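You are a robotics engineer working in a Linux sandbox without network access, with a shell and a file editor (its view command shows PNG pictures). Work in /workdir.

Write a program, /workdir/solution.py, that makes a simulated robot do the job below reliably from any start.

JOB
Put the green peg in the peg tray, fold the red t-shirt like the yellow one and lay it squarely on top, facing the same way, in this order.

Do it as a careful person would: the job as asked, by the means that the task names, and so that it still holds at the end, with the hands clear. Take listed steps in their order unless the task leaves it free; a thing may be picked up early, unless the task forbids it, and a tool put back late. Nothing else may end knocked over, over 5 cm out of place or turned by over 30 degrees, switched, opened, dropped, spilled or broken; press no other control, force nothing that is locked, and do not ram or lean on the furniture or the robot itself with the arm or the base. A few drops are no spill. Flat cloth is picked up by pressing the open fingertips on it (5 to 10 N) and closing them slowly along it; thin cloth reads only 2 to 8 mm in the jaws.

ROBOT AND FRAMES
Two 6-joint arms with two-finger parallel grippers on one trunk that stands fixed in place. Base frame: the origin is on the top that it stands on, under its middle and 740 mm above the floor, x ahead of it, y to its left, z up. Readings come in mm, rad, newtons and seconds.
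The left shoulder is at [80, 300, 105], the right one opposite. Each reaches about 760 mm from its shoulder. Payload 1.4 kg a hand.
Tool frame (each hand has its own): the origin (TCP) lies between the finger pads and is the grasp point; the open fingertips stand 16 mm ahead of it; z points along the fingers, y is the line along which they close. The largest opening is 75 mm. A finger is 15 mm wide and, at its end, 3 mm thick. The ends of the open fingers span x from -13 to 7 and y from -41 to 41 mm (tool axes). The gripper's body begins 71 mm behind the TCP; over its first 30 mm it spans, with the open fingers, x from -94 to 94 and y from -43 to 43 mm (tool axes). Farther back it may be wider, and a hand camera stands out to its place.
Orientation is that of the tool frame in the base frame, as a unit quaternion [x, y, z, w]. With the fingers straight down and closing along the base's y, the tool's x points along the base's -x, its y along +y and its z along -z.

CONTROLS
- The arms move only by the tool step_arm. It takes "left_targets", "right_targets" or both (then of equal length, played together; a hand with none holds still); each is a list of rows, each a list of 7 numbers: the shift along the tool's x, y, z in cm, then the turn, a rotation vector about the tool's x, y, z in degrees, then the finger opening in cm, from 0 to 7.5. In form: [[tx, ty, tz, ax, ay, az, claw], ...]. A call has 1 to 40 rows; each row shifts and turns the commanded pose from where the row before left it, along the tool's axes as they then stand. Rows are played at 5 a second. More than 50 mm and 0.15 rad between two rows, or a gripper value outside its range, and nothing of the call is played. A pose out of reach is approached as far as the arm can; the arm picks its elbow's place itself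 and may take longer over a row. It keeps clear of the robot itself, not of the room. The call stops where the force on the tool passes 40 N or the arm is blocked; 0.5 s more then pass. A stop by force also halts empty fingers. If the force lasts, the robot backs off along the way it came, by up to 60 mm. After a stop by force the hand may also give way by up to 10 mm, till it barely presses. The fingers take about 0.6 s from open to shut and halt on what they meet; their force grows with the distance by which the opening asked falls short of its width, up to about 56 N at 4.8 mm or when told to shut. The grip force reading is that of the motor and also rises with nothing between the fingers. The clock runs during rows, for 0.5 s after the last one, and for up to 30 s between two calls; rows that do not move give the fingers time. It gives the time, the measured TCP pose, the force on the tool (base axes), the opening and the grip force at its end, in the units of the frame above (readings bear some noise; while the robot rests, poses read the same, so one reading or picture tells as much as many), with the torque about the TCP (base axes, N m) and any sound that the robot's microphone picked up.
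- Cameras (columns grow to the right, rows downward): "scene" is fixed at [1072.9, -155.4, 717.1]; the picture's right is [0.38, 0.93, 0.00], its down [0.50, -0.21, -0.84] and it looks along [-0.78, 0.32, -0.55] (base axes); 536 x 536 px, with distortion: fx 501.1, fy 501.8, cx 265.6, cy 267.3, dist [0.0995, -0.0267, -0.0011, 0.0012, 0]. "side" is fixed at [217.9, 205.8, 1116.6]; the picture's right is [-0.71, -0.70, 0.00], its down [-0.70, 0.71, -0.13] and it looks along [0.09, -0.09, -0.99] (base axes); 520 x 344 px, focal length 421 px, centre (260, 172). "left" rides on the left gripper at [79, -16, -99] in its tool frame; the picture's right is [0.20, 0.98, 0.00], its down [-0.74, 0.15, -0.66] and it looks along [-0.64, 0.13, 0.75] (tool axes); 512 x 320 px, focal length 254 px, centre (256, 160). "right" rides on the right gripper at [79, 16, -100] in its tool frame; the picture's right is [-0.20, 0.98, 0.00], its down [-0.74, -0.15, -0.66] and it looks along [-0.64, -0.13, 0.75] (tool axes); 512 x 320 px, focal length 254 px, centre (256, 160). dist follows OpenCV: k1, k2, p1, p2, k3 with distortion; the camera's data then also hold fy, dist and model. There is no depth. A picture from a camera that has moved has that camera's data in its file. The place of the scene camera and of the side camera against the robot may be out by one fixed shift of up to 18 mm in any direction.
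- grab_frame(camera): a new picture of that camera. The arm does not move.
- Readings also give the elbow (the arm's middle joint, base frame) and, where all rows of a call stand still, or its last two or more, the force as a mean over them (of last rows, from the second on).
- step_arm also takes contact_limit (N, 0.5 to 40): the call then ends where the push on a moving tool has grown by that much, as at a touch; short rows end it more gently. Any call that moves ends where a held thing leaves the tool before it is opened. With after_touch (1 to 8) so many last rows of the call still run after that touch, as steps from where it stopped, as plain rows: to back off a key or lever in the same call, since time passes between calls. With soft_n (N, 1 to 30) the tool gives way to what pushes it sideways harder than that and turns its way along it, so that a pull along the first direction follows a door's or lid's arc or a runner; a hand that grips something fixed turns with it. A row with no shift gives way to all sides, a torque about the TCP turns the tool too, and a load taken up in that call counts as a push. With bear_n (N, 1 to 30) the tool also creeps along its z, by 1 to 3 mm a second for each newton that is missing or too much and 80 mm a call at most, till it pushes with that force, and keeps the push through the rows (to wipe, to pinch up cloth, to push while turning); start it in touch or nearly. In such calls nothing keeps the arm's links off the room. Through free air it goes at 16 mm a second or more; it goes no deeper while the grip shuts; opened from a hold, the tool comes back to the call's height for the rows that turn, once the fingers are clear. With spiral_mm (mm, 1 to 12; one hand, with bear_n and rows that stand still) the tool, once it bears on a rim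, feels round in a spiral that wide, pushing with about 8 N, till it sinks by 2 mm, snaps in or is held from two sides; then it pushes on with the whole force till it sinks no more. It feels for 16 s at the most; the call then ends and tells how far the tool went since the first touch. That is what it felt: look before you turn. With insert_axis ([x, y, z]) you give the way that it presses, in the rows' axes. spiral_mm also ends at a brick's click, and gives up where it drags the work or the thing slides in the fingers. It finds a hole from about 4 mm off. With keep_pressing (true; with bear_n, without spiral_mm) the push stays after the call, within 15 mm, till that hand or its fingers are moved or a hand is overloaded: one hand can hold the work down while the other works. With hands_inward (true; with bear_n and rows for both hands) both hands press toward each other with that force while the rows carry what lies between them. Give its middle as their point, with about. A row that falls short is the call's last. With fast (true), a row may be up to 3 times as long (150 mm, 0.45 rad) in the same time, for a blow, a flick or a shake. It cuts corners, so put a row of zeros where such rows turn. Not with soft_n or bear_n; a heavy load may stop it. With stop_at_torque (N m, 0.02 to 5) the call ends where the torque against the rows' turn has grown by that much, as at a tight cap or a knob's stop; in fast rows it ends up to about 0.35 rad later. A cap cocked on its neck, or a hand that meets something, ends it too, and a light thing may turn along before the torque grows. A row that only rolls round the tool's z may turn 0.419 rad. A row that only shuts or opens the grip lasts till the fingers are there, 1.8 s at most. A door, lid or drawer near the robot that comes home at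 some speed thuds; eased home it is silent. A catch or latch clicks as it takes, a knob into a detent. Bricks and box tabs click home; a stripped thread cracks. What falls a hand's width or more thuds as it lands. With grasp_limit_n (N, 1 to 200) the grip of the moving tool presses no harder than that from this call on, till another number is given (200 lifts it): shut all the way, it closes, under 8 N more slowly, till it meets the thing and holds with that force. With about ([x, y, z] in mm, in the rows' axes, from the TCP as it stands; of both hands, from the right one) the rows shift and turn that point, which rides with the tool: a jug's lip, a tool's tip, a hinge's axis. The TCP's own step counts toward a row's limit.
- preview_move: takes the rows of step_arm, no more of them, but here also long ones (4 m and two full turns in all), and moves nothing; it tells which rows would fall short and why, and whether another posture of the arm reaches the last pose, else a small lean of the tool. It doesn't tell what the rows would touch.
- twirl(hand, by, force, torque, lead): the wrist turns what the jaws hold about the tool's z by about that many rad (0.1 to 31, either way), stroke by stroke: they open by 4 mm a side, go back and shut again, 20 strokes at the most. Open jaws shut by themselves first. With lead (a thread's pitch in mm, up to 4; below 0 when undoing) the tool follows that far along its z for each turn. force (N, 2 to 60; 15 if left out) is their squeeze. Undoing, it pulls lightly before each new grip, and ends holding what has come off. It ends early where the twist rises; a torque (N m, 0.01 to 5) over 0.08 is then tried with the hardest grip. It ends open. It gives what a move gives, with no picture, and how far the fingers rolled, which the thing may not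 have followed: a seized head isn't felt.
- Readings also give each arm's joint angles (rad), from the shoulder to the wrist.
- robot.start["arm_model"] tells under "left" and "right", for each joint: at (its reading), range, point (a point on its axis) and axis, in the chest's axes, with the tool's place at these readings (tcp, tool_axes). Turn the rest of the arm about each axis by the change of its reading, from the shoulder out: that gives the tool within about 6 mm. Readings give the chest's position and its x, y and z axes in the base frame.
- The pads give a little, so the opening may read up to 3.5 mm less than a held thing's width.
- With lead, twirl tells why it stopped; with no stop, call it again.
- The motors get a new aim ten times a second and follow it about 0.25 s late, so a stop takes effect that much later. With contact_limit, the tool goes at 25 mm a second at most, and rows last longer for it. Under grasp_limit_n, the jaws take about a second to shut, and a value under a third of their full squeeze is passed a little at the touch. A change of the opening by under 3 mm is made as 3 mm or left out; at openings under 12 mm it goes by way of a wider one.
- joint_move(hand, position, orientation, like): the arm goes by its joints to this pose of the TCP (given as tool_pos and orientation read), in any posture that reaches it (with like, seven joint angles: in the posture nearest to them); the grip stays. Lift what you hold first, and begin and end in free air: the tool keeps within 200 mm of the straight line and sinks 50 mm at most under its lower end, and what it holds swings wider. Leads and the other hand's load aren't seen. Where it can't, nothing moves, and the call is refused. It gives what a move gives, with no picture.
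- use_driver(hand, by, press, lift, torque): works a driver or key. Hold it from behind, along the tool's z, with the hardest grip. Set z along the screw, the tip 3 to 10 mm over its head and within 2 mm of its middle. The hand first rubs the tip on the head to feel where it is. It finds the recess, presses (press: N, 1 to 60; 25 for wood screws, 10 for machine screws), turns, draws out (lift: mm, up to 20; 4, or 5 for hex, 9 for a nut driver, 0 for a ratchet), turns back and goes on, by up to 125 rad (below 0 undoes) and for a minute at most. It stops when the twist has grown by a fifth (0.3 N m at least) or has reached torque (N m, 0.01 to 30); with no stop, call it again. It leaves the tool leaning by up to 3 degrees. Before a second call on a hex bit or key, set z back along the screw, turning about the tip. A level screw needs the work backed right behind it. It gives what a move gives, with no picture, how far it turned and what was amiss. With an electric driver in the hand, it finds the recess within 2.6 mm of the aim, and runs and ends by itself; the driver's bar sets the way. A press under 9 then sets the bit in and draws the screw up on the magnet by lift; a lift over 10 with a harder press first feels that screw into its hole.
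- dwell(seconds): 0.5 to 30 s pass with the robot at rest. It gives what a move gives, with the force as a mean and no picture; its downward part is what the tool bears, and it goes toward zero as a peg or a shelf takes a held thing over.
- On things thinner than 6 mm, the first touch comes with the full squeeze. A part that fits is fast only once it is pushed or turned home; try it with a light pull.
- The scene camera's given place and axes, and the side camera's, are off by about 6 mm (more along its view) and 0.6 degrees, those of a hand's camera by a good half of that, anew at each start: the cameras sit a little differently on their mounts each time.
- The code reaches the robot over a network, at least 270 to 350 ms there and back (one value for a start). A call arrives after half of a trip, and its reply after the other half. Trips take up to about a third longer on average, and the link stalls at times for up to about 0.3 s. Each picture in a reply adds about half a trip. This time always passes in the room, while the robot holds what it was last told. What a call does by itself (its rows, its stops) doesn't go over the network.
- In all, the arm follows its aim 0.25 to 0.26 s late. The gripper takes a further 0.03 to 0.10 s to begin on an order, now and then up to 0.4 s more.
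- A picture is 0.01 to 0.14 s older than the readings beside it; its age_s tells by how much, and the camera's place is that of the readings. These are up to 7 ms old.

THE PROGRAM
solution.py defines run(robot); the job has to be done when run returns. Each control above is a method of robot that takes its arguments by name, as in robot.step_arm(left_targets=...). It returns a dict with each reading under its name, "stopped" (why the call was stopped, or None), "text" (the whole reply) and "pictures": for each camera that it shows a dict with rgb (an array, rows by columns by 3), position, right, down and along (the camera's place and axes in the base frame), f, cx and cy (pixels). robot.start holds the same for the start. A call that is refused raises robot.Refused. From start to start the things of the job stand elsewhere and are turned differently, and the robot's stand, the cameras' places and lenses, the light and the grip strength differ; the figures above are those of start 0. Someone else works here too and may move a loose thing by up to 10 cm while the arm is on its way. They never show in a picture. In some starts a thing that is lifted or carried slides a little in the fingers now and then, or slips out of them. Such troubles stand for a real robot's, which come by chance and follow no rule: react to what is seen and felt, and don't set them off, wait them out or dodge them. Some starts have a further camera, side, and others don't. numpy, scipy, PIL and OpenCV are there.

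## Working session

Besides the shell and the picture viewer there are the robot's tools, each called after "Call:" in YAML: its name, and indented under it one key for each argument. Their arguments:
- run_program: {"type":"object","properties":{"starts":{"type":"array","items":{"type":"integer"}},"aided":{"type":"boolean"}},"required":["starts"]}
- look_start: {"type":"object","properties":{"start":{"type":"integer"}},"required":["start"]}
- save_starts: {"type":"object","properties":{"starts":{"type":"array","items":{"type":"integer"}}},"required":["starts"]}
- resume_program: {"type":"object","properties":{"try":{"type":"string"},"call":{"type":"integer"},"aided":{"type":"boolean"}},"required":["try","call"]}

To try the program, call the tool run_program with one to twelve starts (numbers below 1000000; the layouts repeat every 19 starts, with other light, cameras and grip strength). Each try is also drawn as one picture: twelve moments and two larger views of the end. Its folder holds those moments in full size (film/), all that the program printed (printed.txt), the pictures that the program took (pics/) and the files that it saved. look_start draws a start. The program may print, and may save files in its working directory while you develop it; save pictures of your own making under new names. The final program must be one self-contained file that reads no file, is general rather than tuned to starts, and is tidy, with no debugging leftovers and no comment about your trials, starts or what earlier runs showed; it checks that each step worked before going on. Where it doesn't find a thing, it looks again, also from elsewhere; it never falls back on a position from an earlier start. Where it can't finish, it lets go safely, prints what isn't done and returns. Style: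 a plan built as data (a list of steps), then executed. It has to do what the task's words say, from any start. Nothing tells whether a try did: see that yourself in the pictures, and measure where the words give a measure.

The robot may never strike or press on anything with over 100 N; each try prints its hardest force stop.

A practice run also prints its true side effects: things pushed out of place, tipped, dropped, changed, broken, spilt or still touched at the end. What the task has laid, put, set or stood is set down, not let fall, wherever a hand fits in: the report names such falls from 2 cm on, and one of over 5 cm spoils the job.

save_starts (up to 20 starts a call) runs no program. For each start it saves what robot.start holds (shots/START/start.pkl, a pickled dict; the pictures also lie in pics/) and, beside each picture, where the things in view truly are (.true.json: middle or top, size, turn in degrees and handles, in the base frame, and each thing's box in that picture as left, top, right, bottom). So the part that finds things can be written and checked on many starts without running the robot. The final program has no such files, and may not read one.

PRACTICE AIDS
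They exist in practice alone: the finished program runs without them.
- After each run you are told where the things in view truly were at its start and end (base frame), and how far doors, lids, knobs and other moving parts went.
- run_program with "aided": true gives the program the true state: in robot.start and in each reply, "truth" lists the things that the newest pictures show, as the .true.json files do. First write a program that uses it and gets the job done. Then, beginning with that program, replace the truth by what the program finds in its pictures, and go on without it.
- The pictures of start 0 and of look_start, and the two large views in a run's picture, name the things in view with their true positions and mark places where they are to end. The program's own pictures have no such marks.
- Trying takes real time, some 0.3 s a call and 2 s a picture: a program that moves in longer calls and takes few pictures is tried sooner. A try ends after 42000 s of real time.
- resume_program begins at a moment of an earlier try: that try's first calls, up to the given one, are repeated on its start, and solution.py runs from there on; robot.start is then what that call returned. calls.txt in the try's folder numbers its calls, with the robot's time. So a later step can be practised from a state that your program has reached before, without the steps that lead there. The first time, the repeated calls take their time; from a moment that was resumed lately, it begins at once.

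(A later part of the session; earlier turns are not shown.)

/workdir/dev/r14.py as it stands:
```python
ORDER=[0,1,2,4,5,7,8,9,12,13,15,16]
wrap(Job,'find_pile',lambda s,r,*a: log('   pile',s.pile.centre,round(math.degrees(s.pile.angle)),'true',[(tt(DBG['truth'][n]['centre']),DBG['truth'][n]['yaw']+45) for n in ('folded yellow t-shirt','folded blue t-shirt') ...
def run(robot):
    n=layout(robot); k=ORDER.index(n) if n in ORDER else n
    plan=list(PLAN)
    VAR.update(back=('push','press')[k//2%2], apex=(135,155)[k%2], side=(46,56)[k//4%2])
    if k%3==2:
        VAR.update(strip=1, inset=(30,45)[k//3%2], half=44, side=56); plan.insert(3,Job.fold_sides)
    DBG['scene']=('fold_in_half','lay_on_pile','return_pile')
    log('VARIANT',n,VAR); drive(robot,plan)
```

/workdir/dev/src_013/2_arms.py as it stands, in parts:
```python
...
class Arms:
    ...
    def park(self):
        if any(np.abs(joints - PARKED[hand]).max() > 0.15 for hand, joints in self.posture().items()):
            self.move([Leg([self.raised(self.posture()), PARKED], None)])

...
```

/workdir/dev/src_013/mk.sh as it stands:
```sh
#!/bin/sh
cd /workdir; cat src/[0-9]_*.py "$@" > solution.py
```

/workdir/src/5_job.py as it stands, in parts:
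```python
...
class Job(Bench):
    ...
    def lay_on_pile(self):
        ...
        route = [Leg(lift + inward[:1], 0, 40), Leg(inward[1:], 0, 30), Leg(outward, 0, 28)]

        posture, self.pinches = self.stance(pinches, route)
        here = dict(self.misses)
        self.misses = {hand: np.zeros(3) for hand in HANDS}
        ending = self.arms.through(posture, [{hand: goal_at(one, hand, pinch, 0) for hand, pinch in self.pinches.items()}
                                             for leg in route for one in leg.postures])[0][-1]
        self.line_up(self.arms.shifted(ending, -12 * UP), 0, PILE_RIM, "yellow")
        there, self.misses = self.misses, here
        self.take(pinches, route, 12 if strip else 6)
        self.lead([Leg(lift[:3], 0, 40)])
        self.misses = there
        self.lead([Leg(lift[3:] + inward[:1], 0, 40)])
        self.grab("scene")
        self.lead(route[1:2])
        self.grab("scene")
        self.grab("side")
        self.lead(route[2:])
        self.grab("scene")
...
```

```bash
cd /workdir; cat src/1_kin.py src/2_arms.py
```

```text
"""Put the green peg in its tray, then fold the red t-shirt and lay it on the pile.

Lengths are in mm.  All places are in the table's frame: the base frame turned so that ALONG runs
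along the table's front edge, toward the pile, and INWARD away from that edge.  A hand's place is
that of its fingertips.
"""
import itertools
import math
import re
from collections import namedtuple

import cv2
import numpy as np
from scipy import ndimage
from scipy.spatial.transform import Rotation

# ---------------------------------------------------------------------------------- geometry

ALONG, INWARD, UP = np.eye(3)
FLAT = np.array([1.0, 1.0, 0.0])


def at(x, y, z=0.0):
    return np.array([x, y, z], float)


def length(vector):
    return float(np.linalg.norm(vector))


def unit(vector):
    return vector / max(length(vector), 1e-9)


def toward(angle):
    return at(math.cos(angle), math.sin(angle))


def bearing(vector):
    return math.atan2(vector[1], vector[0])


def left_of(vector):
    return at(-vector[1], vector[0])


def turned(angle):
    return np.column_stack([toward(angle), left_of(toward(angle)), UP])


def wrapped(angle, period=2 * math.pi):
    return (angle + period / 2) % period - period / 2


# -------------------------------------------------------------------------------- kinematics

HANDS = ("left", "right")
MOUNT_ANGLE = math.pi / 4
TO_TABLE = turned(-MOUNT_ANGLE)
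FOOT = {"left": TO_TABLE @ at(60, 300), "right": TO_TABLE @ at(60, -300)}
POLE = unit(TO_TABLE @ at(-0.28, 0, 1))
TIP = at(-3, 0, 16)
SHOULDER_OUT, SHOULDER_UP, UPPER_ARM, FOREARM, FOREARM_BEND = 20.0, 105.0, 264.0, 252.2, 0.2402
WRIST, HAND, CRANK = 74.0, 166.3 + TIP[2], 44.0 + TIP[0]
LOW = np.array([-2.5 - MOUNT_ANGLE, -1.53, 0.30, -1.535, -1.535, -2.059])
HIGH = np.array([2.5 - MOUNT_ANGLE, 2.05, 3.05, 1.535, 1.535, 2.059])
PARKED = {"left": np.array([0.55, -0.55, 1.9, 1.0, 0, 0]), "right": np.array([-1.45, -0.45, 1.8, 1.0, 0, 0])}

# Balls that cover a hand (tool axes) and, after them, the links behind it.
HAND_BALLS = np.array([[79, 0, -99], [30, 0, -120], [-44, 0, -105], [-70, 0, -88], [-20, 0, -45], [-44, 0, -166]]) - TIP
RADII = np.array([24, 18, 50, 40, 28, 45, 40, 48, 40, 42, 45, 55, 45.0])


def chain(hand, joints):
    """Fingertip places, tool axes and covering balls for rows of (pan, shoulder, elbow, pitch, yaw, roll)."""
    pan, lift, bend, pitch, yaw, roll = np.atleast_2d(joints).T[:, :, None]
    out, side = np.cos(pan) * ALONG + np.sin(pan) * INWARD, np.cos(pan) * INWARD - np.sin(pan) * ALONG

    def ray(angle):
        return np.sin(angle) * out + np.cos(angle) * UP

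    shoulder = FOOT[hand] + SHOULDER_UP * UP + SHOULDER_OUT * out
    elbow = shoulder + UPPER_ARM * ray(lift)
    wrist = elbow + FOREARM * ray(lift + bend - FOREARM_BEND)
    link, belly = ray(lift + bend + pitch), ray(lift + bend + pitch + math.pi / 2)
    knuckle = wrist + WRIST * link
    z, flank = np.cos(yaw) * link + np.sin(yaw) * side, np.cos(yaw) * side - np.sin(yaw) * link
    x, y = np.cos(roll) * belly + np.sin(roll) * flank, np.cos(roll) * flank - np.sin(roll) * belly
    tips, axes = knuckle + HAND * z + CRANK * x, np.stack([x, y, z], 2)
    links = [knuckle - 55 * belly, wrist, wrist - 35 * belly, (2 * wrist + elbow) / 3, (wrist + 2 * elbow) / 3,
             elbow, (elbow + shoulder) / 2]
    balls = np.concatenate([tips[:, None] + np.einsum("nij,kj->nki", axes, HAND_BALLS), np.stack(links, 1)], 1)
    return tips, axes, balls


def pose_of(hand, joints):
    tips, axes, _ = chain(hand, joints)
    return tips[0], axes[0]


def reach_with(hand, tip, wrists):
    """Joints that bring the fingertips to tip with each row of (slope, yaw, roll), and the spans they need."""
    slope, yaw, roll = wrists.T
    ahead = WRIST + HAND * np.cos(yaw) - CRANK * np.sin(roll) * np.sin(yaw)
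    aside = HAND * np.sin(yaw) + CRANK * np.sin(roll) * np.cos(yaw)
    offset = (tip - FOOT[hand]) * FLAT
    swing = np.arcsin(np.clip(aside / max(length(offset), 1.0), -0.99, 0.99))
    out = length(offset) * np.cos(swing) - SHOULDER_OUT - ahead * np.sin(slope) - CRANK * np.cos(roll) * np.cos(slope)
    up = tip[2] - SHOULDER_UP - ahead * np.cos(slope) + CRANK * np.cos(roll) * np.sin(slope)
    span = np.hypot(out, up)
    cosine = np.clip((span ** 2 - UPPER_ARM ** 2 - FOREARM ** 2) / (2 * UPPER_ARM * FOREARM), -0.999, 0.9999)
    bend = np.arccos(cosine) + FOREARM_BEND
    lift = np.arctan2(out, up) - np.arctan2(FOREARM * np.sqrt(1 - cosine ** 2), UPPER_ARM + FOREARM * cosine)
    return np.stack([bearing(offset) - swing, lift, bend, slope - lift - bend, yaw, roll], 1), span


def joints_for(hand, tip, axes):
    x, _, z = axes.T
    out = unit((tip - HAND * z - CRANK * x - FOOT[hand]) * FLAT)
    slope = wrapped(math.atan2(z @ out, z[2]) - 2.5) + 2.5
    belly = math.cos(slope) * out - math.sin(slope) * UP
    yaw = math.asin(np.clip(z @ left_of(out), -1, 1))
    roll = math.atan2(x @ np.cross(z, belly), x @ belly)
    return reach_with(hand, tip, np.array([[slope, yaw, roll]]))[0][0]


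# A hand's goal: where its fingertips go, and wishes (line in the tool, its direction, weight) for its attitude.
Goal = namedtuple("Goal", "tip wishes")
CLOSING, FINGERS = np.eye(3)[1:]


def gripping(tip, closing, pointing=-UP):
    """The goal with the fingers pointing that way and both fingertips level on the line of closing."""
    return Goal(tip, [(CLOSING, closing, at(4, 4, 30)), (FINGERS, unit(pointing), 2.0)])


def strain(hand, goal, wrists, boxes):
    """How far each candidate wrist misses the wishes, the joint ranges and the room it needs; and its balls."""
    joints, span = reach_with(hand, goal.tip, wrists)
    _, axes, balls = chain(hand, joints)
    near = balls[:, :9]
    terms = [weight * (axes @ line - direction) for line, direction, weight in goal.wishes]
    terms.append(0.6 * np.maximum(0, span - 498)[:, None])
    terms.append(60 * np.maximum(0, np.maximum(LOW + 0.1 - joints, joints - HIGH + 0.1)))
    girth = np.interp(balls[:, :, 2], (130, 190), (78, 62))
    overlaps = [RADII + 5 - balls[:, :, 2], RADII + girth - np.linalg.norm(np.cross(balls, POLE), axis=2)]
    for other, foot in FOOT.items():
        count, room = (6, 80) if other == hand else (9, 70)
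        overlaps.append(RADII[:count] + room - np.linalg.norm((balls[:, :count] - foot) * FLAT, axis=2))
    for box in boxes:
        outside = np.abs((near - box.centre * FLAT) @ turned(box.angle)) - at(*np.divide(box.size, 2), box.centre[2])
        overlaps.append(RADII[:9] + 5 - np.linalg.norm(np.maximum(0, outside), axis=2))
    return np.concatenate(terms + [0.3 * np.maximum(0, overlap) for overlap in overlaps], 1), balls


def solve(goals, start, boxes, idle=None, keep=0.25):
    """The posture near start that best meets the hands' goals, and its remaining strain."""
    first = np.concatenate([[start[hand][1:4].sum(), *start[hand][4:]] for hand in goals])
    count = len(first)
    resting = [chain(hand, joints)[2] for hand, joints in (idle or {}).items()]

    def residuals(wrists):
        terms, bodies = [keep * (wrists - first)], list(resting)
        for index, (hand, goal) in enumerate(goals.items()):
            term, balls = strain(hand, goal, wrists[:, 3 * index:3 * index + 3], boxes)
            terms.append(term)
            bodies.append(balls)
        if len(bodies) == 2:
            gaps = np.linalg.norm(bodies[0][:, :, None] - bodies[1][:, None], axis=3) - RADII[:, None] - RADII
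            terms.append(0.15 * np.maximum(0, 35 - gaps).reshape(len(wrists), -1))
        return np.concatenate(terms, 1)

    wrists, probes = first, np.vstack([np.zeros(count), 1e-5 * np.eye(count)])
    for _ in range(30):
        rows = residuals(wrists + probes)
        slopes = (rows[1:] - rows[0]) / 1e-5
        step = -np.linalg.solve(slopes @ slopes.T + 0.3 * np.eye(count), slopes @ rows[0])
        trials = wrists + np.outer([0, 1, 0.5, 0.25, 0.1, 0.03], step * min(1, 0.5 / (np.abs(step).max() + 1e-9)))
        costs = (residuals(trials) ** 2).sum(1)
        wrists = trials[costs.argmin()]
        if costs.min() > costs[0] - 1e-3:
            break
    posture = {hand: reach_with(hand, goal.tip, wrists[None, 3 * index:3 * index + 3])[0][0]
               for index, (hand, goal) in enumerate(goals.items())}
    return posture, float((residuals(wrists[None])[0, count:] ** 2).sum())


def solve_afresh(hand, goal, boxes):
    """One arm's best joints for a goal, from whichever way round the wrist gets there."""
    slope = 2.9 - max(0.0, goal.tip[2] - 100) / 250
    seeds = reach_with(hand, goal.tip, np.array([[slope, 0, roll] for roll in (-1.4, 0, 1.4)]))[0]
    return min((solve({hand: goal}, {hand: seed}, boxes, keep=0.02) for seed in seeds), key=lambda found: found[1])


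# ------------------------------------------------------------------------------------ motion

FRICTION = np.radians([0.45, 0.8, 0.9, 2.2, 2.0, 1.3])
SAG = np.radians([0, 0.3, -0.2, 0.6, 0, 0])
STIFFNESS = 1000.0 * np.array([80, 80, 80, 10, 10, 10])
FULL_STEP, FULL_TURN, MOST_ROWS = 46.0, 0.14, 40
CLEAR_HEIGHT, HOLDING = 115.0, 0.7

# A stretch of motion: postures to pass, the finger opening at its end, and the longest step of a row.
Leg = namedtuple("Leg", "postures opening step rows", defaults=(FULL_STEP, 1))


class Setback(Exception):
    """A step did not go as planned; the scene has to be looked at again."""


def pressing(posture, force):
    """The aim at which the soft joints make the fingertips bear straight down with force."""
    aims = {}
    for hand, joints in posture.items():
        heights = chain(hand, joints + np.vstack([np.zeros(6), 1e-4 * np.eye(6)]))[0][:, 2]
        aims[hand] = joints - force * (heights[1:] - heights[0]) / 1e-4 / STIFFNESS
    return aims


def paced(aims, leg):
    """Poses along the joint aims, for each hand, spaced evenly and no farther apart than the leg allows."""
    knots = np.arange(len(aims))
    fine = np.linspace(0, knots[-1], 16 * knots[-1] + 1)

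    def between(hand, places):
        joints = np.array([aim[hand] for aim in aims])
        return chain(hand, np.stack([np.interp(places, knots, column) for column in joints.T], 1))[:2]

    effort = np.full(len(fine) - 1, 1e-6)
    for hand in aims[0]:
        tips, axes = between(hand, fine)
        turns = np.arccos(np.clip((np.einsum("nij,nij->n", axes[1:], axes[:-1]) - 1) / 2, -1, 1))
        shifts = np.linalg.norm(np.diff(tips, axis=0), axis=1)
        effort = np.maximum(effort, np.maximum(shifts / leg.step, turns / (FULL_TURN * max(1, leg.step / FULL_STEP))))
    total = np.concatenate([[0], np.cumsum(effort)])
    marks = np.linspace(0, total[-1], max(math.ceil(total[-1]), leg.rows) + 1)[1:]
    return {hand: list(zip(*between(hand, np.interp(marks, total, fine)))) for hand in aims[0]}


def rejoining(pose, step):
    """Two steps that lead from a pose to one of a path."""
    turn = Rotation.from_matrix(pose[1].T @ step[1]).as_rotvec()
    return [(pose[0] + part * (step[0] - pose[0]), pose[1] @ Rotation.from_rotvec(part * turn).as_matrix(), step[2])
            for part in (1 / 3, 2 / 3)]


class Arms:
    """Plans and plays the arms' moves, aiming each joint ahead by what its friction holds back."""

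    def __init__(self, robot):
        self.robot, self.reading, self.boxes = robot, robot.start, []
        self.aim = {hand: self.pose(hand) for hand in HANDS}
        self.claw = {hand: min(75.0, self.opening(hand)) for hand in HANDS}
        self.lead = {hand: np.array([FRICTION - SAG, -FRICTION - SAG]) for hand in HANDS}

    def pose(self, hand):
        axes = TO_TABLE @ Rotation.from_quat(self.reading[hand + "_orientation"]).as_matrix()
        return TO_TABLE @ self.reading[hand + "_tool_pos"] + axes @ TIP, axes

    def opening(self, hand):
        return self.reading[hand + "_opening"]

    def posture(self, hands=HANDS):
        return {hand: joints_for(hand, *self.pose(hand)) for hand in hands}

    def through(self, posture, stations, idle=None):
        """The postures that meet each station's goals in turn, from posture on, and their mean strain."""
        if idle is None:
            idle = self.posture([hand for hand in HANDS if hand not in posture])
        postures, total = [], 0.0
        for goals in stations:
            posture, cost = solve(goals, posture, self.boxes, idle)
            postures.append(posture)
            total += cost
        return postures, total / len(stations)

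    def shifted(self, posture, shift):
        """The posture with the fingertips moved by shift (one for all, or one a hand) in the same attitude."""
        goals = {}
        for hand, joints in posture.items():
            tip, axes = pose_of(hand, joints)
            goals[hand] = Goal(tip + (shift[hand] if isinstance(shift, dict) else shift),
                               [(CLOSING, axes[:, 1], at(8, 8, 30)), (FINGERS, axes[:, 2], 4.0)])
        return self.through(posture, [goals])[0][0]

    def raised(self, posture, height=CLEAR_HEIGHT):
        return self.shifted(posture, {hand: UP * max(0.0, height - pose_of(hand, joints)[0][2])
                                      for hand, joints in posture.items()})

    def travel(self, posture, opening):
        """Go to posture from above, over everything on the table."""
        way = [self.raised(self.posture(posture)), self.raised(posture), self.shifted(posture, 12 * UP)]
        self.move([Leg(way[:1], None), Leg(way[1:], opening), Leg([posture], opening, 12)], learn=True)

    def park(self):
        if any(np.abs(joints - PARKED[hand]).max() > 0.15 for hand, joints in self.posture().items()):
            self.move([Leg([self.raised(self.posture()), PARKED], None)])

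    def move(self, legs, learn=False, **options):
        """Play the legs; with learn, note how far the joints trail their aims at the end."""
        hands = list(legs[0].postures[0])
        posture = self.posture(hands)
        aims = [{hand: joints_for(hand, *self.aim[hand]) for hand in hands}]
        lead = {hand: aims[0][hand] - posture[hand] for hand in hands}
        run_up = {hand: np.zeros(6) for hand in hands}
        claw, paths = dict(self.claw), {hand: [] for hand in hands}
        for leg in legs:
            aims = aims[-1:]
            for following in leg.postures:
                for hand in hands:
                    change = following[hand] - posture[hand]
                    run_up[hand] = change + np.where(change * run_up[hand] >= 0, run_up[hand], 0)
                    lead[hand] = np.select([change > 0.002, change < -0.002], self.lead[hand], lead[hand])
                posture = following
                aims.append({hand: np.clip(posture[hand] + lead[hand], LOW + 0.01, HIGH - 0.01) for hand in hands})
            for hand, poses in paced(aims, leg).items():
                openings = np.linspace(claw[hand], claw[hand] if leg.opening is None else leg.opening, len(poses) + 1)
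                paths[hand] += [(*pose, opening) for pose, opening in zip(poses, openings[1:])]
                claw[hand] = openings[-1]
        self.play(paths, fast=any(leg.step > FULL_STEP for leg in legs), **options)
        for hand, joints in self.posture(hands if learn else []).items():
            for known, moved in zip(self.lead[hand], (run_up[hand] > 0.03, run_up[hand] < -0.03)):
                known[moved] += 0.6 * np.clip(aims[-1][hand] - joints - known, -FRICTION, FRICTION)[moved]

    def rows(self, hand, path):
        rows = []
        for tip, axes, opening in path:
            last_tip, last_axes = self.aim[hand]
            shift = last_axes.T @ (tip - axes @ TIP - last_tip) + TIP
            turn = Rotation.from_matrix(last_axes.T @ axes).as_rotvec(degrees=True)
            rows.append([*(shift / 10).tolist(), *turn.tolist(), float(opening) / 10])
            self.aim[hand], self.claw[hand] = (tip, axes), opening
        return rows

    def play(self, paths, **options):
        """Play each hand's poses; a thing that only shifts in the fingers does not end them."""
        while any(paths.values()):
            rows = {hand + "_targets": self.rows(hand, path[:MOST_ROWS]) for hand, path in paths.items()}
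            self.reading = self.robot.step_arm(**rows, **options)
            stopped, done = self.reading["stopped"], MOST_ROWS
            if stopped or "out of reach" in self.reading["text"]:
                self.aim.update({hand: self.pose(hand) for hand in paths})
                shifted = re.search(r"row (\d+).*left the tool", stopped or "")
                if not shifted or min(map(self.opening, paths)) < HOLDING:
                    raise Setback(stopped or "a pose was out of reach")
                done = int(shifted[1]) - 1
            paths = {hand: path[done:] for hand, path in paths.items()}
            if stopped:
                paths = {hand: rejoining(self.aim[hand], path[0]) + path for hand, path in paths.items()}
```

```bash
cd /workdir; cat src/3_see.py src/dbg.py; cat dev/fake2.py
```

```text
# ------------------------------------------------------------------------------------ vision

CELL, GRID_CORNER, GRID_SHAPE = 2.0, at(-230, -500), (390, 620)

# Colours as (least hue, greatest hue, least saturation), measured against the bare table.
HUES = {"red": (-35, 25, 0.27), "brown": (22, 62, 0.17), "yellow": (58, 100, 0.21), "green": (100, 178, 0.13),
        "blue": (190, 280, 0.17)}
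TRAY_COLOURS = ("brown", "blue", "green")

# A rectangular thing: the middle of its top, the bearing of its length, and (length, width).
Box = namedtuple("Box", "centre angle size")


def cell_of(point):
    return np.round((point - GRID_CORNER)[..., :2] / CELL).astype(int)


def place_of(cells):
    return GRID_CORNER + CELL * np.asarray(cells, float) @ np.eye(2, 3)


GRID = place_of(np.dstack(np.indices(GRID_SHAPE)[::-1]))


def window(field, point, half):
    """The part of a map that lies within half cells of point; zero beyond the map."""
    column, row = cell_of(point)
    return cv2.warpAffine(field, np.float32([[1, 0, half - column], [0, 1, half - row]]), (2 * half + 1,) * 2)


class View:
    """A picture, with what is needed to lay it out as a map of the table."""

    def __init__(self, camera, picture, arms, white=np.array([0.06, 0.16, 5.0]), shift=0.0):
        self.picture = picture
        self.position = TO_TABLE @ picture["position"] + shift
        self.axes = TO_TABLE @ np.column_stack([picture[name] for name in ("right", "down", "along")])
        logs = np.log(cv2.GaussianBlur(np.float32(picture["rgb"]), (0, 0), 0.7) + 4)
        self.tones = np.dstack([logs[..., 0] - logs[..., 1], logs[..., 1] - logs[..., 2], logs.mean(2)])
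        self.clear = self.unhidden(camera, arms)
        self.white = self.table_tone(white)

    def pixels(self, points):
        x, y, depth = np.moveaxis((points - self.position) @ self.axes, -1, 0)
        x, y = x / np.maximum(depth, 1), y / np.maximum(depth, 1)
        if "dist" in self.picture:
            k1, k2, p1, p2, k3 = self.picture["dist"]
            square = np.minimum(x * x + y * y, 1.5)
            gain = 1 + square * (k1 + square * (k2 + square * k3))
            x, y = (x * gain + 2 * p1 * x * y + p2 * (square + 2 * x * x),
                    y * gain + 2 * p2 * x * y + p1 * (square + 2 * y * y))
        focal = self.picture["f"]
        pixels = np.stack([self.picture["cx"] + focal * x, self.picture["cy"] + self.picture.get("fy", focal) * y], -1)
        return np.where(depth[..., None] > 1, np.clip(pixels - 0.5, -5000, 5000), -5000).astype(np.float32)

    def unhidden(self, camera, arms):
        """Which pixels the robot itself does not cover."""
        clear = np.ones(self.tones.shape[:2], np.uint8)
        balls = [(height * POLE, 45 if height < 40 else 16) for height in range(20, 900, 20)]
        for hand, joints in arms.posture().items():
            tip, axes = arms.pose(hand)
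            if hand == camera:
                gap = arms.opening(hand) / 2
                solids = [[(x, side * y, z) for z, xs, ys in ((3, (-13, 13), (gap - 3, gap + 7)),
                                                              (-40, (-20, 22), (gap - 3, gap + 22)),
                                                              (-75, (-20, 22), (gap - 3, gap + 27)))
                           for x in xs for y in ys] for side in (-1, 1)]
                solids.append([(x, y, z) for x in (-60, 14) for y in (-52, 52) for z in (-70, -95)])
                for solid in solids:
                    cv2.fillConvexPoly(clear, cv2.convexHull(np.int32(self.pixels(tip + solid @ axes.T))), 0)
            else:
                balls += list(zip(chain(hand, joints)[2][0], RADII))
                balls += [(tip + axes @ at(0, side * arms.opening(hand) / 2, -20), 20) for side in (-1, 1)]
            balls += [(FOOT[hand] + height * UP, 55) for height in (30, 100, 170)]
        rows, columns = np.indices(clear.shape)[:, 1::3, 1::3]
        rays = np.dstack([columns - self.picture["cx"], rows - self.picture["cy"], np.full(rows.shape, self.picture["f"])])
        rays = rays @ self.axes.T / np.linalg.norm(rays, axis=2, keepdims=True)
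        centres, radii = (np.array(column) for column in zip(*balls))
        tangents = np.sqrt(np.maximum(1, ((centres - self.position) ** 2).sum(1) - (radii + 12) ** 2))
        free = np.uint8((rays @ (centres - self.position).T < tangents).all(2))
        return clear * cv2.resize(free, clear.shape[::-1], interpolation=cv2.INTER_NEAREST)

    def sample(self, height):
        """The tones on the level plane at height, and where they are known."""
        pixels = self.pixels(GRID + height * UP)
        return cv2.remap(self.tones, pixels, None, cv2.INTER_LINEAR), cv2.remap(self.clear, pixels, None, cv2.INTER_NEAREST)

    def table_tone(self, usual):
        """The tone of the bare table, or the usual one where too little of it shows."""
        tones, known = self.sample(0)
        pale = tones[(known > 0) & (np.abs(tones[..., 0]) < 0.25) & (np.abs(tones[..., 1] - 0.12) < 0.32)
                     & (np.abs(GRID[..., 1] + 80) < 250)]
        return np.median(pale[pale[:, 2] >= np.median(pale[:, 2])], 0) if len(pale) > 400 else usual

    def map(self, colours, height):
        """Evidence for the colours on the plane at height: 1 where seen, -1 where not, 0 where unknown."""
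        tones, known = self.sample(height)
        a, b, _ = np.moveaxis(tones - self.white, -1, 0)
        hue, saturation = (np.degrees(np.arctan2(b, a)) + 60) % 360 - 60, np.hypot(a, b)
        strength = np.max([saturation / least * ((hue > low) & (hue < high))
                           for low, high, least in map(HUES.get, colours)], 0)
        return np.float32(np.clip(4 * (strength - 1), -1, 1) * known)

    def front_edge(self):
        """How far inward the table's front edge lies: where the bare top ends."""
        tones, known = self.sample(0)
        a, b, light = np.moveaxis(tones - self.white, -1, 0)
        bare = known * np.where((np.hypot(a, b) < 0.1) & (light > -0.45), 1.0, -1.0)
        rise = np.cumsum(bare[:, np.abs(GRID[0, :, 0] - 300) < 450].sum(1))
        sharpness = rise[20:] - 2 * rise[10:-10] + rise[:-20]
        return GRID[10 + sharpness[:GRID_SHAPE[0] // 3].argmax(), 0, 1] + CELL / 2


def agreement(field, pattern, slack):
    """The shift of pattern, from the middle of field, at which both agree best, and how well (-1 to 1)."""
    overlap = cv2.matchTemplate(np.abs(field), np.abs(pattern), cv2.TM_CCORR)
    scores = cv2.matchTemplate(field, pattern, cv2.TM_CCORR) / (overlap + 0.05 * np.abs(pattern).sum() + 1e-6)
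    shifts = CELL * (np.dstack(np.indices(scores.shape)[::-1]) - len(scores) // 2)
    best = np.unravel_index((scores - 0.02 * (shifts ** 2).sum(2) / slack ** 2).argmax(), scores.shape)
    return at(*shifts[best]), float(scores[best])


def fit_shape(field, corners, centre, angles, reach, slack=60.0, margin=12.0):
    """Where near centre, and at which of the angles, a polygon best matches a map; and how well."""
    half = int((np.linalg.norm(corners, axis=1).max() + margin) / CELL) + 2
    part, best = window(field, centre, half + int(reach / CELL)), None
    for angle in angles:
        inside = np.zeros((2 * half + 1,) * 2, np.uint8)
        cv2.fillPoly(inside, [np.int32(16 * (corners @ turned(angle)[:2, :2].T / CELL + half))], 1, shift=4)
        depth = ndimage.distance_transform_edt(inside) * CELL
        around = ndimage.distance_transform_edt(1 - inside) * CELL <= margin
        pattern = np.where(inside, np.where(depth <= margin, 1.0, 0.15), -1.0 * around)
        shift, score = agreement(part, np.float32(pattern), slack)
        if best is None or score > best[2]:
            best = (place_of(cell_of(centre)) + shift + centre[2] * UP, angle, score)
    return best


def corners_of(size):
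    return np.array([[1, 1], [-1, 1], [-1, -1], [1, -1]]) * np.divide(size, 2)


def blobs(field, least_area):
    """The outlines of the patches in a map, largest first; hidden cells count as the nearest known ones."""
    gap, nearest = ndimage.distance_transform_edt(field == 0, return_indices=True)
    mask = np.uint8((field[tuple(nearest)] > 0) & (gap < 25))
    mask = cv2.morphologyEx(cv2.morphologyEx(mask, cv2.MORPH_CLOSE, np.ones((3, 3))), cv2.MORPH_OPEN, np.ones((3, 3)))
    contours = sorted(cv2.findContours(mask, cv2.RETR_EXTERNAL, cv2.CHAIN_APPROX_NONE)[0], key=cv2.contourArea, reverse=True)
    return [evenly(place_of(contour[:, 0])) for contour in contours if cv2.contourArea(contour) * CELL ** 2 >= least_area]


def evenly(outline):
    """The closed outline, smoothed, with one point to a millimetre; it runs clockwise."""
    outline = ndimage.uniform_filter1d(outline, 3, axis=0, mode="wrap")
    arcs = np.concatenate([[0], np.cumsum(np.linalg.norm(outline - np.roll(outline, -1, 0), axis=1))])
    return np.column_stack([np.interp(np.arange(arcs[-1]), arcs[:-1], column, period=arcs[-1]) for column in outline.T])


def stretch(outline, point, start, end):
    """The part of an outline from start to end millimetres on from point, which count clockwise."""
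    nearest = np.linalg.norm(outline - point, axis=1).argmin()
    return outline[(nearest + np.arange(start, end, np.sign(end - start))) % len(outline)]


def line_through(points):
    """A point on the line that most of the points lie on, and its direction from the first to the last."""
    dx, dy, x, y = cv2.fitLine(np.float32(points[:, :2]), cv2.DIST_L1, 0, 0.01, 0.01).ravel()
    return at(x, y), at(dx, dy) * np.sign(at(dx, dy) @ (points[-1] - points[0]) or 1)


def crossing(outline, point, direction):
    """Where the line from point in a direction last leaves an outline."""
    aside = np.abs((outline - point) @ left_of(direction))
    return point + direction * ((outline[aside < aside.min() + 3] - point) @ direction).max()


def box_round(outline, height=0.0):
    centre, size, degrees = cv2.minAreaRect(np.float32(outline[:, :2]))
    angle = math.radians(degrees) + (math.pi / 2 if size[1] > size[0] else 0)
    return Box(at(*centre, height), wrapped(angle, math.pi), (max(size), min(size)))


def farthest(outline, direction):
    """The end of an outline in a direction."""
    extent = outline @ unit(direction)
    ends = outline[extent > extent.max() - 3]
    return ends[np.linalg.norm(ends - outline[extent.argmax()], axis=1) < 25].mean(0)


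def inward_at(outline, point, radius=45):
    """The direction from a point on an outline into the shape."""
    near = stretch(outline, point, -radius, radius)
    return unit(6 * left_of(unit(near[0] - near[-1])) + near.mean(0) - point)


# ======================= development only =======================
import builtins, time, traceback, pickle
np.set_printoptions(precision=1, suppress=True, linewidth=200)
def log(*a):
    with open('log.txt', 'a') as f: builtins.print(*a, file=f)
PEGS=[(252,-82),(206,-194),(263,-172),(315,-24),(235,-58),(181,-95),(191,-144),(225,153),(117,15),(317,-69),(196,-209),(171,18),(165,81),(273,-64),(156,-32),(247,-120),(233,-151),(59,-107),(191,6)]
DBG = dict(tag='', t0=time.time(), truth={}, n=0)
def layout(robot):
    p = [t for t in robot.start['truth'] if t['name'] == 'green peg'][0]['centre']
    return int(np.argmin([math.hypot(p[0] - a, p[1] - b) for a, b in PEGS]))
def wrap(cls, name, after=None, before=None):
    inner = getattr(cls, name)
    def outer(self, *a, **k):
        if before: before(self, *a, **k)
        r = None
        try:
            r = inner(self, *a, **k); return r
        finally:
            if after: after(self, r, *a, **k)
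    setattr(cls, name, outer)
def after_play(s, r, paths, **k):
    r = s.reading; DBG['n'] += 1
    extra = [l[:200] for l in r['text'].split('\n') if l and not l.startswith(('left_', 'right_', 'chest', 'clock', 'left joints', 'right joints'))]
    log(f"[{r['clock']:.1f}s real {time.time()-DBG['t0']:.0f}] {DBG['tag']} rows {len(next(iter(paths.values())))}", (r['stopped'] or '')[:150], extra or '')
def after_move(s, r, legs, **k):
    for h, q in legs[-1].postures[-1].items():
        p, R = s.pose(h); p1, R1 = pose_of(h, q)
        log('    ', h, 'at', p, 'err', p - p1, 'jerr', np.degrees(joints_for(h, p, R) - q), 'tilt', round(math.degrees(math.acos(min(1, -R[2, 2])))), 'open', s.opening(h), 'F', np.array(s.reading[h + '_wrist_force']))
wrap(Arms, 'play', after_play); wrap(Arms, 'move', after_move)
def tt(p): return (TO_TABLE @ p).round().astype(int).tolist()
def grab(self, camera):
    shift = self.offset * (camera == "side")
    r = self.robot.grab_frame(camera=camera); DBG['n'] += 1
    for t in r.get('truth', []):
        if 'centre' in t: DBG['truth'][t['name']] = t
    t = DBG['truth'].get('red t-shirt')
    if t and camera == 'side':
        log('   truth', [tt(p) for p in t['own_corners']], 'neck', tt(t['neck']), 'open', t['lies_open'], 'top', t['top_z'], {k: v for k, v in t.items() if k not in ('name', 'centre', 'corners', 'own_corners', 'neck', 'lies_open', 'top_z', 'box')} or '')
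    with open('snaps.txt', 'a') as f: builtins.print(repr((DBG['tag'], (camera,), DBG['truth'])), file=f)
    with open('states.pkl', 'ab') as f: pickle.dump((DBG['tag'], camera, DBG['n'], {k: v for k, v in self.arms.reading.items() if k != 'pictures'}, shift, self.whites, self.edge), f)
    view = View(camera, r['pictures'][camera], self.arms, self.whites[camera], shift); self.whites[camera] = view.white
    return view
if 'Bench' in globals():
    Bench.grab = grab
    wrap(Bench, 'miss', lambda s, r, hand, point, *a: log('   miss', hand, point, '->', r))
    wrap(Bench, 'find_box', lambda s, r, c, *a: log('   box', c, r))
    wrap(Bench, 'find_again', lambda s, r, v, c, box, *a: log('   again', c, r and (r.centre - box.centre, round(math.degrees(r.angle - box.angle)))))
    wrap(Bench, 'look', lambda s, r: s.grab('scene') if DBG['tag'] in DBG.get('scene', ()) else None)
    wrap(Bench, 'take', before=lambda s, pinches, *a, **k: log('   pinch', {h: (p.point, round(math.degrees(bearing(p.closing)))) for h, p in pinches.items()}))
def drive(robot, plan, job=None):
    job = job or Job(robot)
    for step in plan:
        DBG['tag'] = step.__name__
        for attempt in range(3):
            log('==', step.__name__, attempt, 'call', DBG['n'])
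            try:
                step(job); break
            except Setback as e:
                log('   SETBACK', e)
                try: job.let_go(); job.look()
                except Setback as e2: log('   SETBACK in let_go', e2); return job
                if 'slipped' in str(e) or 'left the tool' in str(e): return job
            except Exception:
                log(traceback.format_exc()); return job
        else: return job
    return job
def after_through(s, r, posture, stations, idle=None):
    if idle is not None: return
    for q, st in zip(r[0], stations):
        for h in q:
            e = length(pose_of(h, q[h])[0] - st[h].tip)
            if e > 2: log('   SHORT', DBG['tag'], h, st[h].tip, round(e))
    ws = [(q['left'], st['left'].wishes[3]) for q, st in zip(r[0], stations) if 'left' in st and len(st['left'].wishes) > 3]
    if ws: log('   hinge off/tilt', [(round(math.degrees(math.acos(min(1, pose_of('left', q)[1] @ w[0] @ w[1])))), round(math.degrees(math.acos(-pose_of('left', q)[1][2, 2])))) for q, w in ws])
def after_stance(s, r, pinches, *a):
    for h, q in r[0].items():
        R = pose_of(h, q)[1]; tilt = math.degrees(math.acos(min(1, -R[2, 2]))); off = math.degrees(math.acos(min(1, R[:, 1] @ r[1][h].closing))); slant = math.degrees(math.asin(R[2, 1]))
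        if tilt > 30 or off > 10 or abs(slant) > 2: log('   STANCE', DBG['tag'], h, pinches[h].point, 'tilt', round(tilt), 'off', round(off), 'slant', round(slant, 1))
wrap(Arms, 'through', after_through); wrap(Bench, 'stance', after_stance)
"""dry run: kinematic stand-in with drawn maps. python3 dev/fake2.py [-v] starts"""
import sys,pickle,json,glob,os,numpy as np,importlib.util,time,math,cv2
from scipy.spatial.transform import Rotation as Rot
sys.path.insert(0,'/workdir/dev')
from col import truth
def loadsol():
    spec=importlib.util.spec_from_file_location('sol','/workdir/solution.py'); S=importlib.util.module_from_spec(spec); spec.loader.exec_module(S); return S
HALF=[(0,15),(60,-5),(148,35),(243,115),(190,198),(148,178),(148,413)]
def shirt(stage,job):
    if stage=='put_peg': return None
    e=job.edge
    def st(pts,o,deg):
        up=S.toward(math.radians(deg)); return [S.at(*o)-t*up+s*S.left_of(up) for s,t in pts]
    other=[(-s,t) for s,t in HALF[::-1]]; inner=[(0,15),(60,-5),(93,10),(84,413)]; o2=(min(job.room-70,455)+35,0)
    d=np.clip(job.room-280,200,230)-215; b=np.clip(job.room-400,100,140); deg=-15 if e>-350 else -8
    hb=S.at(b-15,e+335)+413*S.toward(math.radians(deg))-148*S.left_of(S.toward(math.radians(deg)))
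    B=st([(225,140),(190,198),(148,178),(148,413)]+other[:-1],hb[:2]+S.at(0,0 if S.VAR['strip'] else min(305,-45-e)-312)[:2],deg)
    vs=min(-112-(175-2*S.VAR['inset'])/2,e+165); vo=min(-112-126,e+165)
    U=st([(0,15),(60,-5),(93,10),(88,214),(-88,214),(-93,10),(-60,-5)],(300,vs),0) if S.VAR['strip'] else st([(0,15),(60,-5),(148,35),(190,20),(200,120),(148,178),(148,214),(-148,214),(-148,178),(-200,120),(-190,20),(-148,35),(-60,-5)],(300,vo),0)
    return {'bare_side':[(65+d,-100),(370+d,-28),(372+d,-80),(345+d,-92),(470+d,-280),(300+d,-420),(150+d,-420),(80+d,-280),(0+d,-280)],
      'fold_sides':B if job.arms.opening('left')>10 else st(inner+other,(o2[0]-5,e+322),4.6),
      'fold_in_half':st(inner+[(-s,t) for s,t in inner[::-1]],(o2[0],e+150),4.6) if S.VAR['strip'] else B,'fetch_pile':U,'lay_on_pile':U}.get(stage)
class Fake:
    class Refused(Exception): pass
    def __init__(s,n):
        s.start=pickle.load(open(f'/workdir/shots/{n}/start.pkl','rb')); s.T=truth(n)
        s.start['truth']=list(s.T.values()); s.r=dict(s.start); s.r['text']=''; s.warn={}
    def say(s,*a):
        key=(S.DBG['tag'],a[0],a[1])
        if key not in s.warn: s.warn[key]=1; S.log('WARN',S.DBG['tag'],*a)
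    def step_arm(s,**k):
        r=dict(s.r); P={}
        for h in S.HANDS:
            if h+'_targets' in k:
                p=np.array(r[h+'_tool_pos']);R=Rot.from_quat(r[h+'_orientation']).as_matrix(); rows=k[h+'_targets']; assert 0<len(rows)<=40; P[h]=[]
                for row in rows:
                    m=3 if k.get('fast') else 1
                    assert np.linalg.norm(row[:3])<=5*m and np.radians(np.linalg.norm(row[3:6]))<=0.15*m and 0<=row[6]<=7.5,row
                    p=p+R@np.array(row[:3])*10; R=R@Rot.from_rotvec(np.radians(row[3:6])).as_matrix()
                    A=S.TO_TABLE@R; tip=S.TO_TABLE@p+A@S.TIP; q=S.joints_for(h,tip,A); P[h].append(q); t,_,b=S.chain(h,q); b=b[0]
                    if min((q-S.LOW).min(),(S.HIGH-q).min())<0.012 or S.length(t[0]-tip)>1: s.say('LIMIT',h,tip,np.degrees(q))
                    c=(np.linalg.norm(np.cross(b,S.POLE),axis=1)-S.RADII).min()
                    if c<52: s.say('POLE',h,tip,round(c))
                    if S.length((tip-S.FOOT[h])[:2])<195 and tip[2]<200: s.say('OWN',h,tip)
                r[h+'_tool_pos']=p.tolist(); r[h+'_orientation']=Rot.from_matrix(R).as_quat().tolist(); r[h+'_opening']=max(16 if S.DBG['tag']=='put_peg' else 3,row[6]*10)
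        for h in S.HANDS:
            if h not in P:
                A=S.TO_TABLE@Rot.from_quat(r[h+'_orientation']).as_matrix(); P[h]=[S.joints_for(h,S.TO_TABLE@r[h+'_tool_pos']+A@S.TIP,A)]*len(rows)
        a,b=(S.chain(h,np.array(P[h]))[2] for h in S.HANDS); G=np.linalg.norm(a[:,:,None]-b[:,None],axis=3)-S.RADII[:,None]-S.RADII; c=G.min(); i=np.unravel_index(G.argmin(),G.shape)
        if c<24: s.say('CLOSE',S.DBG['n'],round(c),'row,ballL,ballR',[int(x) for x in i],'of',len(rows),[S.chain(h,P[h][i[0]])[0][0] for h in S.HANDS])
        r['clock']+=0.85+0.2*len(rows); s.r=r; return r
    def grab_frame(s,camera): return s.start
    def dwell(s,seconds): return s.r
def patch(f):
    def draw(pts):
        m=np.full(S.GRID_SHAPE,-1,np.float32); cv2.fillPoly(m,[S.cell_of(np.array([S.at(*p[:2]) for p in pts]))],1); return m
    def rect(n):
        t=f.T[n]; return S.TO_TABLE@t['centre']+S.corners_of(t['size'][:2])@S.turned(math.radians(t['yaw']-45))[:,:2].T
    def mp(job,colours,height,views=None):
        c=colours[0]
        if c=='red':
            pts=shirt(S.DBG['tag'],job)
            if pts is None:
                t=f.T['red t-shirt']; oc=np.array(t['own_corners']); A=S.unit((S.TO_TABLE@(oc[3]-oc[2]))*S.FLAT)
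                pts=[S.TO_TABLE@t['centre']+a*A+b*S.left_of(A) for a,b in [(-154,35),(-90,-60),(-20,-110),(50,-50),(117,0),(112,30),(0,90),(-100,75)]]
        elif c=='yellow' and hasattr(f,'pile'): pts=f.pile+S.corners_of((189,229))@S.turned(0.05)[:,:2].T
        else: pts=rect({'green':'green peg','brown':'peg tray','yellow':'folded yellow t-shirt'}[c])
        return np.where(S.GRID[...,1]<job.edge,np.float32(-1),draw(pts))
    S.Bench.map=mp
    def moved(job,r,start,end,*a,**k): f.pile=job.pile.centre+(end-start)-S.unit(end-start)*(15 if a[1] else 35)
    S.wrap(S.Job,'stroke',moved)
    S.View.front_edge=lambda v: -332. if (S.TO_TABLE@f.T['folded yellow t-shirt']['centre'])[1]>-190 else -382.
if __name__=='__main__':
    os.makedirs('/tmp/fk',exist_ok=True); os.chdir('/tmp/fk')
    for n in [int(a) for a in sys.argv[1:] if a.isdigit()]:
        for x in glob.glob('*'): os.remove(x)
        S=loadsol(); t=time.time(); f=Fake(n); patch(f); S.run(f); print('start',n,'cpu',round(time.time()-t,1),'clock',round(f.r['clock'],1))
        print(''.join(l[:200].rstrip()+'\n' for l in open('log.txt') if '-v' in sys.argv or not l.startswith(('     ','   truth','   box','   again','   miss','   pinch','[','==','VAR'))),end='')
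```

```bash
cd /workdir; cat dev/ed.py; python3 - <<'E'
import re
p='src/5_job.py'; s=open(p).read()
s=s.replace("""        there, self.misses = self.misses, here
""","""        there, self.misses = self.misses, here
        self.arms.park()
""")
open(p,'w').write(s)
E
src/mk.sh src/dbg.py dev/r14.py; python3 dev/fake2.py 0 1 2 4 5 8 | grep -v hinge
```

```text
def sub(f,a,b,n=1):
    f='/workdir/src/'+f if '/' not in f else f
    s=open(f).read(); assert a in s,(f,a); open(f,'w').write(s.replace(a,b) if n==0 else s.replace(a,b,n))
def block(f,start,end,new):
    """replace from start up to (not including) end"""
    f='/workdir/src/'+f if '/' not in f else f
    s=open(f).read(); i=s.index(start); j=s.index(end,i+1) if end else len(s); open(f,'w').write(s[:i]+new+s[j:])
start 0 cpu 5.7 clock 188.8
   pile [ 634. -222.   42.] 91 true [([635, -222, 31], 91.0), ([632, -223, 10], 88.0)]
   pile [ 634. -222.   42.] 91 true [([635, -222, 31], 91.0), ([632, -223, 10], 88.0)]
   STANCE bare_side right [ 453.7 -262.     3. ] tilt 39 off 2 slant -0.1
   pile [ 416. -222.   42.] 94 true [([635, -222, 31], 91.0), ([632, -223, 10], 88.0)]
   pile [ 616. -222.   42.] 94 true [([635, -222, 31], 91.0), ([632, -223, 10], 88.0)]
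   pile [ 634. -222.   42.] 94 true [([635, -222, 31], 91.0), ([632, -223, 10], 88.0)]
start 1 cpu 5.4 clock 183.0
   pile [ 592. -218.   42.] 86 true [([592, -218, 31], 86.0), ([593, -221, 10], 83.0)]
   STANCE put_peg left [   8. -282.    4.] tilt 6 off 14 slant 0.9
   pile [ 592. -218.   42.] 86 true [([592, -218, 31], 86.0), ([593, -221, 10], 83.0)]
   STANCE bare_side right [ 433.9 -261.6    3. ] tilt 34 off 1 slant -0.1
   pile [ 416. -222.   42.] 94 true [([592, -218, 31], 86.0), ([593, -221, 10], 83.0)]
   pile [ 592. -218.   42.] 94 true [([592, -218, 31], 86.0), ([593, -221, 10], 83.0)]
start 2 cpu 5.7 clock 211.6
   pile [ 716. -220.   42.] 94 true [([717, -221, 31], 95.0), ([711, -220, 10], 92.0)]
   pile [ 716. -220.   42.] 94 true [([717, -221, 31], 95.0), ([711, -220, 10], 92.0)]
   STANCE bare_side right [ 453.7 -262.     3. ] tilt 39 off 2 slant -0.1
   seam [ 227.2 -229.2    0. ] 4 {'right': array([ 113.5, -354.1,    0. ]), 'left': array([ 477.7, -331.6,    0. ])} edge -382.0
   STANCE fold_in_half left [ 274.6 -190.5    6. ] tilt 32 off 0 slant -0.1
   STANCE fetch_pile left [ 661.  -220.4   42. ] tilt 36 off 2 slant 1.6
   pile [ 416. -222.   42.] 94 true [([717, -221, 31], 95.0), ([711, -220, 10], 92.0)]
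   pile [ 716. -220.   42.] 94 true [([717, -221, 31], 95.0), ([711, -220, 10], 92.0)]
start 4 cpu 4.8 clock 173.4
   pile [ 692. -178.   42.] 91 true [([692, -177, 31], 91.0), ([689, -179, 10], 88.0)]
   pile [ 692. -178.   42.] 91 true [([692, -177, 31], 91.0), ([689, -179, 10], 88.0)]
   STANCE bare_side right [ 453.8 -261.9    3. ] tilt 39 off 2 slant -0.1
WARN bare_side OWN left [340.4  -4.5  12. ]
   pile [ 416. -172.   42.] 94 true [([692, -177, 31], 91.0), ([689, -179, 10], 88.0)]
   pile [ 692. -178.   42.] 94 true [([692, -177, 31], 91.0), ([689, -179, 10], 88.0)]
start 5 cpu 4.7 clock 176.6
   pile [ 602. -164.   42.] 97 true [([601, -164, 31], 97.0), ([594, -164, 10], 95.0)]
   pile [ 602. -164.   42.] 97 true [([601, -164, 31], 97.0), ([594, -164, 10], 95.0)]
   STANCE bare_side right [ 437.8 -261.8    3. ] tilt 35 off 1 slant -0.1
WARN bare_side OWN left [299.5 -18.5  13.6]
   pile [ 416. -172.   42.] 94 true [([601, -164, 31], 97.0), ([594, -164, 10], 95.0)]
   pile [ 602. -164.   42.] 94 true [([601, -164, 31], 97.0), ([594, -164, 10], 95.0)]
start 8 cpu 4.9 clock 178.9
   pile [ 792. -160.   42.] 91 true [([792, -158, 31], 91.0), ([789, -160, 10], 88.0)]
   pile [ 792. -160.   42.] 91 true [([792, -158, 31], 91.0), ([789, -160, 10], 88.0)]
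   STANCE bare_side right [ 453.8 -261.9    3. ] tilt 39 off 2 slant -0.1
WARN bare_side OWN left [341.6  -4.2  12.2]
   STANCE fetch_pile left [ 737.  -161.8   42. ] tilt 36 off 2 slant -0.8
   pile [ 416. -172.   42.] 94 true [([792, -158, 31], 91.0), ([789, -160, 10], 88.0)]
   pile [ 792. -160.   42.] 94 true [([792, -158, 31], 91.0), ([789, -160, 10], 88.0)]
```

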